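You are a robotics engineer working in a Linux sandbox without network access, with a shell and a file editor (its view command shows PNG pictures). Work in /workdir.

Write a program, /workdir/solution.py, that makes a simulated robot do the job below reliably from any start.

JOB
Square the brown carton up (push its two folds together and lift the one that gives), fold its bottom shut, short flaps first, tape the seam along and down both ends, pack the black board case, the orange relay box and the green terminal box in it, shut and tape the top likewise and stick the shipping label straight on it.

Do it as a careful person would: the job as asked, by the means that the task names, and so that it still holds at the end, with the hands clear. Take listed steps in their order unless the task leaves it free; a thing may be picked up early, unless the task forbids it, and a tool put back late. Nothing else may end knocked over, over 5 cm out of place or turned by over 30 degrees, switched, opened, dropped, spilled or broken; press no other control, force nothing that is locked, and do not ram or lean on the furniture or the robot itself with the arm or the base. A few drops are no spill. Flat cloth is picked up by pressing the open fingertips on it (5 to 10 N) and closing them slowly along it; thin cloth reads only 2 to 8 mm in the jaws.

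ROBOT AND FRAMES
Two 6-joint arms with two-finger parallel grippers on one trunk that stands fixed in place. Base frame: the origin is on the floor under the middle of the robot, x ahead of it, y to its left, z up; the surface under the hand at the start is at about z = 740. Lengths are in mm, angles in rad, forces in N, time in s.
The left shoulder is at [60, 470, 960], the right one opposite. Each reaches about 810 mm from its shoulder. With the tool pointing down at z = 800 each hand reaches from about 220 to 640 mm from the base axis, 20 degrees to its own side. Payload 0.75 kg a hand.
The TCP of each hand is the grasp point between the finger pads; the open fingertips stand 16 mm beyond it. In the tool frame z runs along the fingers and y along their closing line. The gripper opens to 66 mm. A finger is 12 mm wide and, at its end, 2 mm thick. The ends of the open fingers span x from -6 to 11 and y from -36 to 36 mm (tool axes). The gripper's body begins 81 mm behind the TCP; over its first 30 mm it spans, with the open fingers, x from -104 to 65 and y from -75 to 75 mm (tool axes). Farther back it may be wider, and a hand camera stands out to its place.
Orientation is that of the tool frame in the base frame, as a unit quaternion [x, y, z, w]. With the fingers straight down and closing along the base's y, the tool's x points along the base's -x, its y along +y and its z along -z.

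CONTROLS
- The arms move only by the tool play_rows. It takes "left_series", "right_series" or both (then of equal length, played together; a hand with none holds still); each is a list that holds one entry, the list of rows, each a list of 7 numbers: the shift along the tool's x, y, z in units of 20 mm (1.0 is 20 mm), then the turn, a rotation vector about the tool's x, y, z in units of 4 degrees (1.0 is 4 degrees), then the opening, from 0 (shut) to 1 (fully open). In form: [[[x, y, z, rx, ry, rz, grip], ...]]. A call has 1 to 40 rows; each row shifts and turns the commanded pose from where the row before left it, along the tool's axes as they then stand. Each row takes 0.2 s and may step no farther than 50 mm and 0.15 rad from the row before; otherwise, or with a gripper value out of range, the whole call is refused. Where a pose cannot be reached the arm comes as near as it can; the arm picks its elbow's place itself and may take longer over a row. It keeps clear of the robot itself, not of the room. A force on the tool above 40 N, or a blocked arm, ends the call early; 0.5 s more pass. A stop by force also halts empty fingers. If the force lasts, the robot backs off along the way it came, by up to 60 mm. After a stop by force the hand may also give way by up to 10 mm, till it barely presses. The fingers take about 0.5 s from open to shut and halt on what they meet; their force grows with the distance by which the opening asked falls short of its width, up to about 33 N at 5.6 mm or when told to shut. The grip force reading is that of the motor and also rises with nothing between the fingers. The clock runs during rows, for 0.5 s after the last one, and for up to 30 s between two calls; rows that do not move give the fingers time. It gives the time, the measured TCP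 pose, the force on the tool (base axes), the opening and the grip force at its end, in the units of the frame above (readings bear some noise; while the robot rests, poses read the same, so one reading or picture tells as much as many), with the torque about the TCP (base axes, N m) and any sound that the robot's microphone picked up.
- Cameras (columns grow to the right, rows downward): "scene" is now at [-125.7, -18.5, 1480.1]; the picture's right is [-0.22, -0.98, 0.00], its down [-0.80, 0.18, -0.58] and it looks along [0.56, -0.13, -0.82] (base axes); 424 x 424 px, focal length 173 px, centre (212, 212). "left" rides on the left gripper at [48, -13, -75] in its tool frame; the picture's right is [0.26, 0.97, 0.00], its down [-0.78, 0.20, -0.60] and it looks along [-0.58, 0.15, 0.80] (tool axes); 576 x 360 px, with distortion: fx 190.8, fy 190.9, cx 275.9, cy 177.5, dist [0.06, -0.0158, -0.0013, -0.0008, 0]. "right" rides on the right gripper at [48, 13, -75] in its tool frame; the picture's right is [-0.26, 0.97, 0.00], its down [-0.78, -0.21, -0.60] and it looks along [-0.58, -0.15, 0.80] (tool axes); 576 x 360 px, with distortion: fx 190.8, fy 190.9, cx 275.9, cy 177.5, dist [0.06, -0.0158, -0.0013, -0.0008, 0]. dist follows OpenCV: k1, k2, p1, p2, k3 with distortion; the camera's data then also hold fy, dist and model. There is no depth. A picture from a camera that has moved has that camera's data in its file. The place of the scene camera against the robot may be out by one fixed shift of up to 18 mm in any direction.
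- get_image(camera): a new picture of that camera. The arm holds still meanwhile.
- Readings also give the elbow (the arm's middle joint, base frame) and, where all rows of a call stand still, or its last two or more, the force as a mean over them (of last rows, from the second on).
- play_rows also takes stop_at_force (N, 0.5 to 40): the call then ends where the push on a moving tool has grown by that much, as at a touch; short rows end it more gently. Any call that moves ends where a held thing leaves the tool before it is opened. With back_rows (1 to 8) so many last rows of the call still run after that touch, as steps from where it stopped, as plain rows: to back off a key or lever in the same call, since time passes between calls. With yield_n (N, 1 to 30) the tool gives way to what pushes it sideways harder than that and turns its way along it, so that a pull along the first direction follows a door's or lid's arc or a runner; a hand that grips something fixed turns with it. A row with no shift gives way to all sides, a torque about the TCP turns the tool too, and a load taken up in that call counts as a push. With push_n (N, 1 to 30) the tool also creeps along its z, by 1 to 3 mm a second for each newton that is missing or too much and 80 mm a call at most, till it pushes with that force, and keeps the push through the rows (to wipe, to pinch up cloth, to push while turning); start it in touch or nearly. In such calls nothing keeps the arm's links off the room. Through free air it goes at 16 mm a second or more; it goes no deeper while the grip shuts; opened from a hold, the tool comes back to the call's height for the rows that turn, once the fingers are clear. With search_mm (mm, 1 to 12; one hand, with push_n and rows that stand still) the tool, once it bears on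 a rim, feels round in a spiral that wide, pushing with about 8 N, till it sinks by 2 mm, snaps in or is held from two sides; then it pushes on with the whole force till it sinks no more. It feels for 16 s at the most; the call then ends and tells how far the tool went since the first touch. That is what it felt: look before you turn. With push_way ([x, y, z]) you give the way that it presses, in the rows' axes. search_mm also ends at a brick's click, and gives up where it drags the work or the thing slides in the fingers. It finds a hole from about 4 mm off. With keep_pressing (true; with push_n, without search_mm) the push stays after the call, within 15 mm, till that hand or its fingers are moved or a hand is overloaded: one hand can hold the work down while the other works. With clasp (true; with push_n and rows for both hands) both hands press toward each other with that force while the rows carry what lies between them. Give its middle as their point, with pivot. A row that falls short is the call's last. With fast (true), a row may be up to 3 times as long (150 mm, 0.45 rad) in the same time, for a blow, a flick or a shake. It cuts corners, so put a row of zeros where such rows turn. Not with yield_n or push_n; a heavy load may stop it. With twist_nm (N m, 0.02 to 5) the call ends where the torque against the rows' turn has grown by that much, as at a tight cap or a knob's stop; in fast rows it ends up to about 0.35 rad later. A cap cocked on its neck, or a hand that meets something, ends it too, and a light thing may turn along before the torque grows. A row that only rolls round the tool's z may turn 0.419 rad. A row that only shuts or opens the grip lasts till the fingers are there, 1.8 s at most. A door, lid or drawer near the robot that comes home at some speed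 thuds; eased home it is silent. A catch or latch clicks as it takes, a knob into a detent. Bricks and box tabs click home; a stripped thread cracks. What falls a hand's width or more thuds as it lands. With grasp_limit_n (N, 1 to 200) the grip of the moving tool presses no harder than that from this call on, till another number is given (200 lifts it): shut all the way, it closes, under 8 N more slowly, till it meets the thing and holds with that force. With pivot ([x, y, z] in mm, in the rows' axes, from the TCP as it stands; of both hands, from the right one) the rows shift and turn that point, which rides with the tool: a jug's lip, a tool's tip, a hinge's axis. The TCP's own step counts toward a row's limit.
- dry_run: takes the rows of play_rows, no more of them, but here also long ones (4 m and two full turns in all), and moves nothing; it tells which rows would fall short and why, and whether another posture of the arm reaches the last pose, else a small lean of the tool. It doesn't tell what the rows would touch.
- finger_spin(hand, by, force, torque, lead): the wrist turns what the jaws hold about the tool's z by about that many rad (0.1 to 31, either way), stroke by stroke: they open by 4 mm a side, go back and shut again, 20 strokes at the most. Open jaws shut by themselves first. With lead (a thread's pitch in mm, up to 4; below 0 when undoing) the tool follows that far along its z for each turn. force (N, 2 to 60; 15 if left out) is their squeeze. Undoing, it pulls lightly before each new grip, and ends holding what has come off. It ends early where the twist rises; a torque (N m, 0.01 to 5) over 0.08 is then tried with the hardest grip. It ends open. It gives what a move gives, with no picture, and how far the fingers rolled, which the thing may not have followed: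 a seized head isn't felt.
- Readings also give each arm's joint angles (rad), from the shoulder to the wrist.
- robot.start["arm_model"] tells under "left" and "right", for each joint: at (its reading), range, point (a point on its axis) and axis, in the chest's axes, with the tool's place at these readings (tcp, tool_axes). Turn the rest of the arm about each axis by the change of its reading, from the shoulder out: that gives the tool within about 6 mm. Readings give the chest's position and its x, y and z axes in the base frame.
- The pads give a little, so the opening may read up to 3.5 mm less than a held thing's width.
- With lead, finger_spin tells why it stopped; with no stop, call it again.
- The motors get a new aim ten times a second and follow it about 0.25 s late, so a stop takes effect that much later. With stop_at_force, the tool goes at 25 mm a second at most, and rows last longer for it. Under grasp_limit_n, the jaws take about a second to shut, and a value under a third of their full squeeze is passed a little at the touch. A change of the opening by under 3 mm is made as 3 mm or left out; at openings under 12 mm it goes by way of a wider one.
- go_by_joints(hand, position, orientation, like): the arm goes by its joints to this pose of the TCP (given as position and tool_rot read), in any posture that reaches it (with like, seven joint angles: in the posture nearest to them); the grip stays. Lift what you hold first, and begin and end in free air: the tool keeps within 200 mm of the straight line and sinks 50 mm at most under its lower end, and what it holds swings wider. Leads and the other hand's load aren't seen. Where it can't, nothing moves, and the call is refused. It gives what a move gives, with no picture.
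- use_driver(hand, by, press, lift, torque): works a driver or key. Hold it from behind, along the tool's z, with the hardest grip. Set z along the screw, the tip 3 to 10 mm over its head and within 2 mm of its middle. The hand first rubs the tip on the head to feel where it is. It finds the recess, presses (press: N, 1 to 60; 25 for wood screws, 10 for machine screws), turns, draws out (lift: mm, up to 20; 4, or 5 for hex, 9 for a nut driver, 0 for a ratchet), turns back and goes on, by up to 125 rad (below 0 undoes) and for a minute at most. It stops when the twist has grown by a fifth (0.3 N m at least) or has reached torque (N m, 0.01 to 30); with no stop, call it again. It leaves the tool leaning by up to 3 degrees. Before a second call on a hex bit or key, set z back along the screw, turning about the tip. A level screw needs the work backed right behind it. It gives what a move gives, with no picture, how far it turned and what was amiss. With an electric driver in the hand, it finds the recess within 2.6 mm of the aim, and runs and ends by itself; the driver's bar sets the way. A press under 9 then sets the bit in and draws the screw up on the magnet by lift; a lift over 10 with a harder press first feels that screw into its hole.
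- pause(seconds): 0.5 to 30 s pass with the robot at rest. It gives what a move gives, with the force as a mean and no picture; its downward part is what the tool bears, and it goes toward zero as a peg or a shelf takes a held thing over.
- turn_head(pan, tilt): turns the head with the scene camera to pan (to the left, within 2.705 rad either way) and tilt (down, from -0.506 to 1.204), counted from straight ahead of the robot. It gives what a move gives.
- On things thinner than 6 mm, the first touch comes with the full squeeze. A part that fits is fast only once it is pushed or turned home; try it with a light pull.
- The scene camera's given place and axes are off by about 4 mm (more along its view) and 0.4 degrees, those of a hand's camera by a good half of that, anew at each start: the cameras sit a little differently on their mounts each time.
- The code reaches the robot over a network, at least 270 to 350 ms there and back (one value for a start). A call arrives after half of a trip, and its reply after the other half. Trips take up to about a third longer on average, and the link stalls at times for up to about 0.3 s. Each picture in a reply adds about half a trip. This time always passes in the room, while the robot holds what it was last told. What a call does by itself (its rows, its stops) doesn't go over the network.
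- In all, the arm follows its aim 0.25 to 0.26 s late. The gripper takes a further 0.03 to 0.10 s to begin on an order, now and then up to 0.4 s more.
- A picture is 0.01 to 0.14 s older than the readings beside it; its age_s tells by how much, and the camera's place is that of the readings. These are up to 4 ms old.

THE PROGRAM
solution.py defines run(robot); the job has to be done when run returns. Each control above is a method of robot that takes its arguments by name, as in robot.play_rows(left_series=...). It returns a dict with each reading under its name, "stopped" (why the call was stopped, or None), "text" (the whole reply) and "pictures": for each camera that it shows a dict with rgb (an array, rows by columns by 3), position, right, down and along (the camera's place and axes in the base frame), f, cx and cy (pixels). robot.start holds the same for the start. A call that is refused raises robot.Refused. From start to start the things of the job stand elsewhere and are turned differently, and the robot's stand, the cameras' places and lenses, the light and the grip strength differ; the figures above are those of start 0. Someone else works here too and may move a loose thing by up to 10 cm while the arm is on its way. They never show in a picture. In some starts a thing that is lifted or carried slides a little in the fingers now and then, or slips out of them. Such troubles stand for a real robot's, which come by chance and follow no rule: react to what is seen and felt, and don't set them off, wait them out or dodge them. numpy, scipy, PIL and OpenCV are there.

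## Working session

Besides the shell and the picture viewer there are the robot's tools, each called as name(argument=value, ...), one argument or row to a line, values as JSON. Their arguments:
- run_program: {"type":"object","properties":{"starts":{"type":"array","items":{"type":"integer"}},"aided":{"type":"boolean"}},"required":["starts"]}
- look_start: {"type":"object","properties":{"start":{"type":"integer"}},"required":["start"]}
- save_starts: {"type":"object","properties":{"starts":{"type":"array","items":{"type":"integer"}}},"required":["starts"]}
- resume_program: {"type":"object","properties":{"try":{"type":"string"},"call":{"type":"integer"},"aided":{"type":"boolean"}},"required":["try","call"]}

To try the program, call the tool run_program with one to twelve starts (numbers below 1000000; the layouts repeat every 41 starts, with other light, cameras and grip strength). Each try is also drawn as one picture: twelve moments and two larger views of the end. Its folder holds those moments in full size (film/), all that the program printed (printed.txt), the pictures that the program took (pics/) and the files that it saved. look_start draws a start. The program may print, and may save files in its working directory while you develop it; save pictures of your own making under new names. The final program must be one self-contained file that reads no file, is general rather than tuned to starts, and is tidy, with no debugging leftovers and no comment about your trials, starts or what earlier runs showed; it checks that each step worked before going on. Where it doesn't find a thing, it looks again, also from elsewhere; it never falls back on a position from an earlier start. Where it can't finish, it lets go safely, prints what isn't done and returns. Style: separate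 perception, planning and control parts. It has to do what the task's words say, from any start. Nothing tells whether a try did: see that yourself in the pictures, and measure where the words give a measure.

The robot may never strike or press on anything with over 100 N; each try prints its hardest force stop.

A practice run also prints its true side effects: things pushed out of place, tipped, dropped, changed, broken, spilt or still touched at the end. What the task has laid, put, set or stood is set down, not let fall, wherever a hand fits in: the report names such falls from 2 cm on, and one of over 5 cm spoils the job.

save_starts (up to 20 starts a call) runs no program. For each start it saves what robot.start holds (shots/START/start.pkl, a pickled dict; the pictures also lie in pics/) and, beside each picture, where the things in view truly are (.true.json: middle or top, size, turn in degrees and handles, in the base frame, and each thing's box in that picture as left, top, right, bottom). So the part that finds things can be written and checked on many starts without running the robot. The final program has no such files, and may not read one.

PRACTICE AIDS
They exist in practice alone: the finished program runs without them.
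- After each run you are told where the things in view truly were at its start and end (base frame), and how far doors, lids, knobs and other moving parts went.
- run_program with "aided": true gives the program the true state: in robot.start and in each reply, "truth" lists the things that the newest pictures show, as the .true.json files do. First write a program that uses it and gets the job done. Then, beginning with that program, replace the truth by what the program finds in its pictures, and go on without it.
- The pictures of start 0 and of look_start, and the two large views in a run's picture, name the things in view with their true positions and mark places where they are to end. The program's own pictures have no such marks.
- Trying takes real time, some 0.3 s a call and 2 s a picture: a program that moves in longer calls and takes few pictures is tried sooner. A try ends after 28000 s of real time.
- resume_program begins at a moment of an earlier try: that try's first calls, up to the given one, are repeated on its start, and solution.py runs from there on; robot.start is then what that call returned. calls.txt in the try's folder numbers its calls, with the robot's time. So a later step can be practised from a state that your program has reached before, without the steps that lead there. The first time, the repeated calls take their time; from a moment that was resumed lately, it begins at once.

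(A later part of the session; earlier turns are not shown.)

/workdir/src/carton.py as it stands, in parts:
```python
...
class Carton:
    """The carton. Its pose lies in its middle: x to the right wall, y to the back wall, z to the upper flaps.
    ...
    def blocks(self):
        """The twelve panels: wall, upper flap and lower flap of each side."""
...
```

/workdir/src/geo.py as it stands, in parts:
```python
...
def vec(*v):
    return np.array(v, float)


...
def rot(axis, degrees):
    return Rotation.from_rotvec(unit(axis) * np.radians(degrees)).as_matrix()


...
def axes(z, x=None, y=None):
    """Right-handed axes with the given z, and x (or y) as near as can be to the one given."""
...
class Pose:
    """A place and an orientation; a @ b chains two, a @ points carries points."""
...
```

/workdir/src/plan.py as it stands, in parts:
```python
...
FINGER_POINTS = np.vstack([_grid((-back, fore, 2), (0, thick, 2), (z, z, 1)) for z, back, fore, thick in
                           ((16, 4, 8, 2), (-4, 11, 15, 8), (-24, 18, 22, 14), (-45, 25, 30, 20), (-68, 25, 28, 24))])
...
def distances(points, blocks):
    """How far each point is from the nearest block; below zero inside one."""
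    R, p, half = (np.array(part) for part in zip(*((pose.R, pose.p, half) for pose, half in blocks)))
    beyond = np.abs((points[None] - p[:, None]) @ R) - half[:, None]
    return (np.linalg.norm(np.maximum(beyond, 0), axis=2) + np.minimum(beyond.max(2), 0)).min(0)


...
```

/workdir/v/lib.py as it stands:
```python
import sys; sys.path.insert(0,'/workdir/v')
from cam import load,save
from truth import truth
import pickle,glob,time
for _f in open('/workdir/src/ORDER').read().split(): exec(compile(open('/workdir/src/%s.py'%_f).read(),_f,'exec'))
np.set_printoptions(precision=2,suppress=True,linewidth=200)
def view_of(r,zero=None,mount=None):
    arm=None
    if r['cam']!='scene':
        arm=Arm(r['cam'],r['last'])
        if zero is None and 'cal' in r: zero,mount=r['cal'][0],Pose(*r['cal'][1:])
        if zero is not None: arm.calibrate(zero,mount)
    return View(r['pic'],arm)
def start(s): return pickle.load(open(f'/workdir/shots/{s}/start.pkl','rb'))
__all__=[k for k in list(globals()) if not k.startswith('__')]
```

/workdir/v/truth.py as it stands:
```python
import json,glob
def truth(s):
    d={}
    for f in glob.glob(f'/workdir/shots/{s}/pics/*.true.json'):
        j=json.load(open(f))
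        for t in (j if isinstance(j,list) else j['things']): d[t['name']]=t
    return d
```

```bash
cd /workdir && cat > v/a3.py <<'E'
from lib import *
def dense(op):
    g=lib._grid if False else None
import lib
G=lib._grid if hasattr(lib,'_grid') else _grid
palm=np.vstack([G((-20,20,3),(-75,75,9),(-81,-105,3)),G((45,68,3),(-28,28,3),(-72,-95,3)),G((-104,-40,5),(-25,25,3),(-90,-150,5)),G((-32,32,3),(-32,32,3),(-110,-220,12))])
for up in ((0,0,-40,0),(-30,0,-40,0),(-40,0,-40,0),(-40,-40,-40,-40),(0,-40,0,-40),(-44,0,-44,-44)):
    c=Carton(Pose((0,0,740+49.6)),90,up,(90,)*4); B=c.blocks()
    for name,yaw in (('rail along',0),('rail across',90)):
      o=''
      for xo in (0,30,60):
        best=(-99,)
        for t,y,lean in itertools.product(range(-10,36,5),range(-10,41,5),(0,8,16) if yaw==0 else (0,)):
            R=rot(Z,yaw)@rot(Y,-lean)@rot(X,t)@axes(-Z,x=-Y)
            p=vec(xo,y,746.4+12) if yaw==0 else vec(-y,xo*.6,746.4+12)
            P=Pose(p-R@vec(2,0,16),R); f=FINGER_POINTS+33*Y
            d=distances(P@palm,B).min()
            if d>best[0]+.5: best=(round(d),t,y,lean)
        o+=' | x=%d %s'%(xo,best)
      print(up,name,o)
E
cd v; timeout 500 python3 a3.py
```

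```text
(0, 0, -40, 0) rail along  | x=0 (14, 20, 40, 0) | x=30 (11, 20, 40, 8) | x=60 (5, 25, 40, 8)
(0, 0, -40, 0) rail across  | x=0 (0, -10, -10, 0) | x=30 (0, 0, -10, 0) | x=60 (0, 30, 5, 0)
(-30, 0, -40, 0) rail along  | x=0 (14, 20, 40, 0) | x=30 (11, 20, 40, 8) | x=60 (5, 25, 40, 8)
(-30, 0, -40, 0) rail across  | x=0 (9, 0, -10, 0) | x=30 (0, 0, -10, 0) | x=60 (0, 30, 5, 0)
(-40, 0, -40, 0) rail along  | x=0 (14, 20, 40, 0) | x=30 (11, 20, 40, 8) | x=60 (5, 25, 40, 8)
(-40, 0, -40, 0) rail across  | x=0 (11, 0, -10, 0) | x=30 (0, 0, -10, 0) | x=60 (0, 30, 5, 0)
(-40, -40, -40, -40) rail along  | x=0 (14, 20, 40, 0) | x=30 (11, 20, 40, 8) | x=60 (10, 20, 35, 16)
(-40, -40, -40, -40) rail across  | x=0 (11, 0, -10, 0) | x=30 (0, 0, -10, 0) | x=60 (0, 30, 5, 0)
(0, -40, 0, -40) rail along  | x=0 (6, 0, 10, 0) | x=30 (6, 0, 10, 0) | x=60 (6, 0, 10, 8)
(0, -40, 0, -40) rail across  | x=0 (0, -10, -10, 0) | x=30 (1, -10, -10, 0) | x=60 (1, -10, -10, 0)
(-44, 0, -44, -44) rail along  | x=0 (15, 20, 40, 0) | x=30 (15, 20, 40, 8) | x=60 (5, 25, 40, 8)
(-44, 0, -44, -44) rail across  | x=0 (12, 0, -10, 0) | x=30 (1, 35, 35, 0) | x=60 (1, 35, 35, 0)
```

```bash
cd /workdir; ls; ls src exp v; wc -l src/*.py exp/sq.py exp/gun.py exp/e23.py; cat mk lg
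```

```text
__pycache__
cal
exp
lg
mk
pics
runs
shots
solution.py
src
start0
v
exp:
cal.py
e1.py
e10.py
e11.py
e12.py
e13.py
e14.py
e15.py
e16.py
e17.py
e18.py
e19.py
e2.py
e20.py
e21.py
e22.py
e23.py
e3.py
e4.py
e5.py
e6.py
e7.py
e8.py
e9.py
gun.py
sq.py

src:
ORDER
base0.py
carton.py
control.py
dev.py
geo.py
head.py
plan.py
replay.py
see.py
vision.py

v:
a.png
a1.py
a2.py
a3.py
audit.py
b.png
c2.py
c3.py
c4.py
c5.py
cal_016_start17.pkl
cal_016_start34.pkl
cam.py
dry.py
fit0.py
fit1.py
kin_fit.py
lay.py
lib.py
mont.py
show.py
t10.py
t11.py
t12.py
t4.py
t5.py
t6.py
t7.py
t8.py
t9.py
top.py
track.py
track2.py
track3.py
truth.py
zoom.py
   45 src/base0.py
   43 src/carton.py
  179 src/control.py
  119 src/dev.py
  155 src/geo.py
    2 src/head.py
  195 src/plan.py
   29 src/replay.py
   43 src/see.py
  140 src/vision.py
  133 exp/sq.py
   45 exp/gun.py
   30 exp/e23.py
 1158 total
#!/bin/bash
# mk exp.py [run call]
cd /workdir; (for f in $(cat src/ORDER) replay dev; do cat src/$f.py; echo; echo; done; cat "$1"; echo; echo "_run=run"; if [ -n "$2" ]; then echo "def run(robot): _run(Replay(robot,'$2',$3))"; else echo "def run(robot): _run(Replay(robot))"; fi) > solution.py; python3 -m py_compile solution.py; date +%T
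#!/bin/bash
# lg [from-call] [run]
cd /workdir; date +%T; if [ -n "$2" ]; then d=$(ls -d runs/$2* | tail -1); else d=$(ls -d runs/* | sort -t/ -k2 -n | tail -1); fi; echo $d
awk -v n=${1:-0} '/^#[0-9]+/{split($1,a,"#"); if(a[2]+0>=n) on=1} on||n==0' $d/log.txt | sed 's/ Rw=[0-9.]*//; s/  */ /g' | cut -c1-170; tail -5 $d/printed.txt
```

```bash
cd /workdir; cat src/geo.py src/head.py src/carton.py src/control.py
```

```text
import numpy as np
import cv2
from scipy.spatial.transform import Rotation

# ---------------------------------------------------------------- geometry
X, Y, Z = np.eye(3)
HANDS = ("left", "right")


def vec(*v):
    return np.array(v, float)


def unit(v):
    v = np.asarray(v, float)
    return v / np.linalg.norm(v)


def rot(axis, degrees):
    return Rotation.from_rotvec(unit(axis) * np.radians(degrees)).as_matrix()


def rotvec(R):
    return Rotation.from_matrix(R).as_rotvec()


def from_rotvec(v):
    return Rotation.from_rotvec(v).as_matrix()


def axes(z, x=None, y=None):
    """Right-handed axes with the given z, and x (or y) as near as can be to the one given."""
    z = unit(z)
    if x is not None:
        x = unit(x - z * (x @ z))
        y = np.cross(z, x)
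    else:
        y = unit(y - z * (y @ z))
        x = np.cross(y, z)
    return np.column_stack([x, y, z])


class Pose:
    """A place and an orientation; a @ b chains two, a @ points carries points."""

    def __init__(self, p=(0, 0, 0), R=np.eye(3)):
        self.p, self.R = np.array(p, float), np.array(R, float)

    def __matmul__(self, other):
        if isinstance(other, Pose):
            return Pose(self.p + self.R @ other.p, self.R @ other.R)
        return np.asarray(other, float) @ self.R.T + self.p

    def inv(self):
        return Pose(-self.R.T @ self.p, self.R.T)

    def shifted(self, d):
        return Pose(self.p + d, self.R)

    def backed(self, mm):
        return Pose(self.p - mm * self.R[:, 2], self.R)

    def turned(self, R, about):
        return Pose(about + R @ (self.p - about), R @ self.R)

    def toward(self, other, t):
        return Pose(self.p + t * (other.p - self.p), self.R @ from_rotvec(t * rotvec(self.R.T @ other.R)))

    def gap(self, other):
        """Distance (mm) and angle (degrees) to another pose."""
        return np.linalg.norm(other.p - self.p), np.degrees(np.linalg.norm(rotvec(self.R.T @ other.R)))


def wrap(degrees, period=360):
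    return (degrees + period / 2) % period - period / 2


# ---------------------------------------------------------------- arm kinematics
SHOULDER = {"left": vec(60, 470, 960), "right": vec(60, -470, 960)}
SENSE = {"left": -1, "right": 1}
ELBOW_OFFSET, UPPER_ARM, FOREARM, HAND_LENGTH = 59.55, 300.0, 300.0, 199.7
JOINT_LOW = vec(-3.054, -1.815, 0.035, -3.054, -1.833, -3.054)
JOINT_HIGH = vec(3.054, 1.222, 3.107, 3.054, 2.199, 3.054)


def _rz(a):
    c, s = np.cos(a), np.sin(a)
    return np.array([[c, -s, 0], [s, c, 0], [0, 0, 1]])


def _ry(a):
    c, s = np.cos(a), np.sin(a)
    return np.array([[c, 0, s], [0, 1, 0], [-s, 0, c]])


def arm_chain(hand, q):
    """Elbow, wrist and tool pose at the six joint angles q."""
    s = SENSE[hand]
    R = _rz(s * q[0]) @ _ry(q[1])
    elbow = SHOULDER[hand] + R @ vec(ELBOW_OFFSET, 0, UPPER_ARM)
    R = R @ _ry(q[2])
    wrist = elbow + FOREARM * R[:, 2]
    R = R @ _rz(s * q[3]) @ _ry(q[4]) @ _rz(s * q[5])
    return elbow, wrist, Pose(wrist + HAND_LENGTH * R[:, 2], R)


def tool_pose(hand, q):
    return arm_chain(hand, q)[2]


def joint_torques(hand, q, forces):
    """The torques (N m) that forces (last joint affected, point, vector) put on the joints."""
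    s, shoulder = SENSE[hand], SHOULDER[hand]
    elbow, wrist, tool = arm_chain(hand, q)
    across, along = _rz(s * q[0])[:, 1], unit(wrist - elbow)
    pitch = from_rotvec(along * s * q[3]) @ across
    spins = np.array([s * Z, across, across, s * along, pitch, s * tool.R[:, 2]])
    points = np.array([shoulder, shoulder, elbow, wrist, wrist, wrist])
    return sum(1e-3 * (np.cross(at - points, force) * spins).sum(1) * (np.arange(6) <= last) for last, at, force in forces)


def weight_torques(hand, q):
    """The torques that the arm's own weight puts on its joints."""
    elbow, wrist, tool = arm_chain(hand, q)
    return joint_torques(hand, q, [(1, 0.33 * SHOULDER[hand] + 0.67 * elbow, -7.75 * Z),
                                   (2, 0.38 * elbow + 0.62 * wrist, -7.16 * Z), (4, tool @ vec(-13, 0, -89), -8.44 * Z)])


def solve_arm(hand, pose, near=None):
    """Elbow-up joint angles for a tool pose, the wrist as near as can be to `near`; None if too far."""
    s = SENSE[hand]
    w = pose.p - HAND_LENGTH * pose.R[:, 2] - SHOULDER[hand]
    upper, bend = np.hypot(ELBOW_OFFSET, UPPER_ARM), np.arctan2(ELBOW_OFFSET, UPPER_ARM)
    c = (w @ w - upper ** 2 - FOREARM ** 2) / (2 * upper * FOREARM)
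    if abs(c) > 1:
        return None
    knee = np.arccos(c)
    swing = np.arctan2(w[1], w[0])
    lift = np.arctan2(np.hypot(w[0], w[1]), w[2]) - np.arctan2(FOREARM * np.sin(knee), upper + FOREARM * c)
    M = (_rz(swing) @ _ry(lift + knee)).T @ pose.R
    a, b, g = np.arctan2(M[1, 2], M[0, 2]), np.arccos(np.clip(M[2, 2], -1, 1)), np.arctan2(M[2, 1], -M[2, 0])
    near = vec(0, 0, 0, 0, 1, 0) if near is None else near
    options = []
    for wrist in ((a, b, g), (a + np.pi, -b, g + np.pi)):
        q = vec(s * swing, lift - bend, knee + bend, s * wrist[0], wrist[1], s * wrist[2])
        q[[3, 5]] = near[[3, 5]] + wrap(q[[3, 5]] - near[[3, 5]], 2 * np.pi)
        options.append(q)
    return min(options, key=lambda q: np.abs(q - near)[3:].sum())


def joint_room(q):
    """How far (rad) the nearest joint is from its end, or the elbow from being stretched."""
    if q is None:
        return -1.0
    return min((q - JOINT_LOW).min(), (JOINT_HIGH - q).min(), q[2] - 0.3)
import itertools
from scipy import ndimage
# ---------------------------------------------------------------- the carton
BENCH = 740.0                                  # height of the bench top
LENGTH, WIDTH, HEIGHT, BOARD, FLAP = 220.0, 150.0, 96.0, 3.2, 76.0
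SUNK = 3.6                                     # a short flap's crease lies that much below a long flap's
FRONT, RIGHT, BACK, LEFT = range(4)
WALL_AXES = np.column_stack([-X, Z, Y])


class Carton:
    """The carton. Its pose lies in its middle: x to the right wall, y to the back wall, z to the upper flaps.

    angle is that of the front left corner. A flap's angle is 0 when open and 90 when shut."""

    def __init__(self, pose, angle=90.0, upper=(0, 0, 0, 0), lower=(0, 0, 0, 0)):
        self.pose, self.angle = pose, angle
        self.upper, self.lower = np.array(upper, float), np.array(lower, float)

    def at(self, pose):
        return Carton(pose, self.angle, self.upper, self.lower)

    def wall(self, side):
        """The middle of a wall: x along its creases, y to its upper flap, z inward."""
        middle = WIDTH / 2 * rot(Z, self.angle)[:, 0] if side in (FRONT, BACK) else LENGTH / 2 * X
        heading = 180 * (side // 2) + self.angle * (side % 2)
        return self.pose @ Pose(middle if side in (RIGHT, BACK) else -middle, rot(Z, heading) @ WALL_AXES) @ Pose(-BOARD / 2 * Z)

    def flap(self, side, fold, end=1):
        """The middle of the crease of an upper flap (end 1) or a lower one (-1), with the wall's axes folded along."""
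        return self.wall(side) @ Pose(end * (HEIGHT / 2 - SUNK * (side % 2)) * Y, rot(X, end * fold))

    def blocks(self):
        """The twelve panels: wall, upper flap and lower flap of each side."""
        blocks = []
        for side, span in enumerate((LENGTH, WIDTH) * 2):
            blocks.append((self.wall(side), vec(span / 2, HEIGHT / 2 - SUNK * (side % 2), BOARD / 2)))
            for end, folds in ((1, self.upper), (-1, self.lower)):
                blocks.append((self.flap(side, folds[side], end) @ Pose(end * FLAP / 2 * Y), vec(span / 2 - 3, FLAP / 2, BOARD / 2)))
        return blocks


def lying(x, y, yaw, angle=2.0):
    """The carton on its front wall, whose middle is at x, y; its bottom flaps are the upper ones."""
    return Carton(Pose((x, y, BENCH + BOARD), rot(Z, yaw) @ rot(X, 90)) @ Pose(WIDTH / 2 * rot(Z, angle)[:, 0]), angle)
# ---------------------------------------------------------------- control
OPEN = 66.0                                    # the gripper's widest opening
SAG = np.radians(vec(0, 0.15, 0.125, 0.42, 0.1, 0))         # rad a joint gives per N m of the arm's weight
DRAG = np.radians(vec(0.09, 0.15, 0.35, 0.18, 0.2, 0.22))   # rad a joint trails its aim, by friction
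LOAD_DRAG = np.radians(vec(0, 0.088, 0, 0, 0, 0))           # and that much more per N m
GIVE = np.radians(vec(0.75, 0.22, 0.14, 0.55, 0.3, 0))      # rad a joint gives per N m of a push
JOINT_PACE = vec(16, 16, 14, 9, 9, 8)                       # rows per rad


class Trouble(Exception):
    """A step did not work."""


class Arm:
    """One arm: where it truly is, and what must be commanded to bring it to a true pose."""

    def __init__(self, hand, reading):
        self.hand = hand
        self.zero = np.zeros(6)        # true joint angles less the read ones
        self.mount = Pose()            # the hand camera's true pose in the frame given for it
        self.trim = np.zeros(6)        # learnt rest of the tracking error
        self.heading = np.zeros(6)     # the way each joint last went
        self.push = np.zeros(3)        # the force that the fingertips are to push with
        self.read(reading)
        self.opening = min(OPEN, self.gap)
        self.goal = self.q
        self.aim = Pose(self.pose_read.p + vec(1, 0, 7.5), axes(-Z, x=self.pose_read.R[:, 0]))

    def read(self, reading):
        self.q_read = np.delete(np.array(reading[self.hand + "_joint angles"], float), 2)
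        self.pose_read = Pose(reading[self.hand + "_position"],
                              Rotation.from_quat(reading[self.hand + "_tool_rot"]).as_matrix())
        self.gap = reading[self.hand + "_finger_gap"]
        self.force = np.array(reading[self.hand + "_wrist_force"], float)

    def calibrate(self, zero, mount):
        self.goal = self.goal + zero - self.zero
        self.zero, self.mount = zero, mount

    @property
    def q(self):
        return self.q_read + self.zero

    @property
    def pose(self):
        return tool_pose(self.hand, self.q)

    @property
    def target(self):
        return tool_pose(self.hand, self.goal)

    def command(self, q, push):
        """Take q as the next goal, pushing with that force there, and give the pose to command for it."""
        self.heading = np.clip(self.heading + (q - self.goal) / np.radians(0.15), -1, 1)
        self.goal, self.push = q, push
        torques = weight_torques(self.hand, q)
        lead = (DRAG + LOAD_DRAG * np.abs(torques)) * self.heading - SAG * torques - self.trim
        lead += GIVE * joint_torques(self.hand, q, [(5, self.target @ (12 * Z), push)])
        return tool_pose(self.hand, q - self.zero + lead)

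    def learn(self):
        """Take the present miss into the trim, so that the next command makes it good."""
        miss = self.q - self.goal
        large = np.abs(miss) > np.radians(0.07)
        self.trim = np.clip(self.trim + miss * large, -0.06, 0.06)
        self.heading = np.where(large, -np.sign(miss), self.heading)

    def resume(self):
        """After a stop the robot aims where it stands."""
        self.aim, self.goal = self.pose_read, self.q
        self.heading, self.push = np.zeros(6), np.zeros(3)


class Rig:
    """The robot: both arms and the cameras."""

    def __init__(self, robot):
        self.robot = robot
        self.arms = {hand: Arm(hand, robot.start) for hand in HANDS}
        self.left, self.right = self.arms["left"], self.arms["right"]

    def call(self, name, **arguments):
        reply = getattr(self.robot, name)(**arguments)
        if "left_position" in reply:
            for arm in self.arms.values():
                arm.read(reply)
        return reply

    def play(self, paths, rest=0, ease=True, **options):
        """Run equally long lists of (joint angles, opening, push), a row each. Gives False if stopped on the way."""
        aims = {hand: [(self.arms[hand].command(q, push), opening) for q, opening, push in path]
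                for hand, path in paths.items()}
        rows = {hand: [] for hand in paths}
        steps = list(zip(*aims.values()))
        for step in steps:
            gaps = [self.arms[hand].aim.gap(pose) for hand, (pose, _) in zip(aims, step)]
            size = max(max(mm / 48, degrees / 8.2) for mm, degrees in gaps)
            shares = [1 / left for left in range(int(size) + 1, 0, -1)]
            if ease and step is steps[-1] and size > 0.03:
                shares[-1:] = [0.55, 0.67, 1]
            for hand, (pose, opening) in zip(aims, step):
                arm = self.arms[hand]
                for share in shares:
                    via = arm.aim.toward(pose, share)
                    shift = arm.aim.inv() @ via
                    rows[hand].append(np.r_[shift.p / 20, rotvec(shift.R) / np.radians(4), opening / OPEN].tolist())
                    arm.aim, arm.opening = via, opening
        for hand in rows:
            rows[hand] += [[0.0] * 6 + [self.arms[hand].opening / OPEN]] * rest
        for first in range(0, len(rows[hand]), 40):
            reply = self.call("play_rows", **{hand + "_series": [rows[hand][first:first + 40]] for hand in rows},
                              **options)
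            if reply["stopped"] or "short by" in reply["text"]:
                for hand in rows:
                    self.arms[hand].resume()
                return False
        return True

    def move(self, left=None, right=None, pace=20, turn=5, rest=0, **options):
        """Go in straight lines through waypoints, at most pace mm and turn degrees a row.

        A waypoint is a pose, an opening, a force to push with, or a tuple of these; what it leaves out stays."""
        ways = {hand: way if isinstance(way, list) else [way]
                for hand, way in zip(HANDS, (left, right)) if way is not None}
        now = {hand: (self.arms[hand].goal, self.arms[hand].opening, self.arms[hand].push) for hand in ways}
        paths = {hand: [] for hand in ways}
        for i in range(max(map(len, ways.values()))):
            ends, size = {}, 0
            for hand, way in ways.items():
                q, opening, push = now[hand]
                start = pose = tool_pose(hand, q)
                point = way[min(i, len(way) - 1)]
                for item in point if isinstance(point, tuple) else (point,):
                    if isinstance(item, Pose):
                        pose = item
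                    elif np.ndim(item):
                        push = item
                    else:
                        opening = float(np.clip(item, 0, OPEN))
                mm, degrees = start.gap(pose)
                size = max(size, mm / pace, degrees / turn, np.linalg.norm(push - now[hand][2]) / 3)
                ends[hand] = (start, pose, opening, push)
            count = int(size - 1e-3) + 1
            for hand, (start, pose, opening, push) in ends.items():
                q, _, before = now[hand]
                for share in np.arange(1, count + 1) / count:
                    q = solve_arm(hand, start.toward(pose, share), q)
                    if joint_room(q) < 0:
                        raise Trouble("the %s arm cannot reach %s" % (hand, pose.p.round()))
                    paths[hand].append((q, opening, before + share * (push - before)))
                now[hand] = paths[hand][-1]
        return self.play(paths, rest, **options)

    def swing(self, left=None, right=None, rest=0):
        """Go by the joints through lists of joint angles."""
        paths = {}
        for hand, way in zip(HANDS, (left, right)):
            if way is not None:
                arm, paths[hand] = self.arms[hand], []
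                for a, b in zip([arm.goal] + way, way):
                    count = int(np.abs((b - a) * JOINT_PACE).max()) + 1
                    paths[hand] += [(a + (b - a) * k / count, arm.opening, np.zeros(3)) for k in range(1, count + 1)]
        length = max(map(len, paths.values()))
        return self.play({hand: path + path[-1:] * (length - len(path)) for hand, path in paths.items()}, rest)

    def settle(self, *hands, within=1.5):
        """Make good what the soft joints fall short of the goal; only in free air."""
        for _ in range(3):
            gaps = {hand: self.arms[hand].pose.gap(self.arms[hand].target) for hand in hands}
            off = [self.arms[hand] for hand, (mm, degrees) in gaps.items() if mm > within or degrees > within / 2]
            if not off:
                break
            for arm in off:
                arm.learn()
            self.play({arm.hand: [(arm.goal, arm.opening, arm.push)] for arm in off})

    def look(self, camera):
        picture = self.call("get_image", camera=camera)["pictures"][camera]
        return View(picture, self.arms.get(camera))
```

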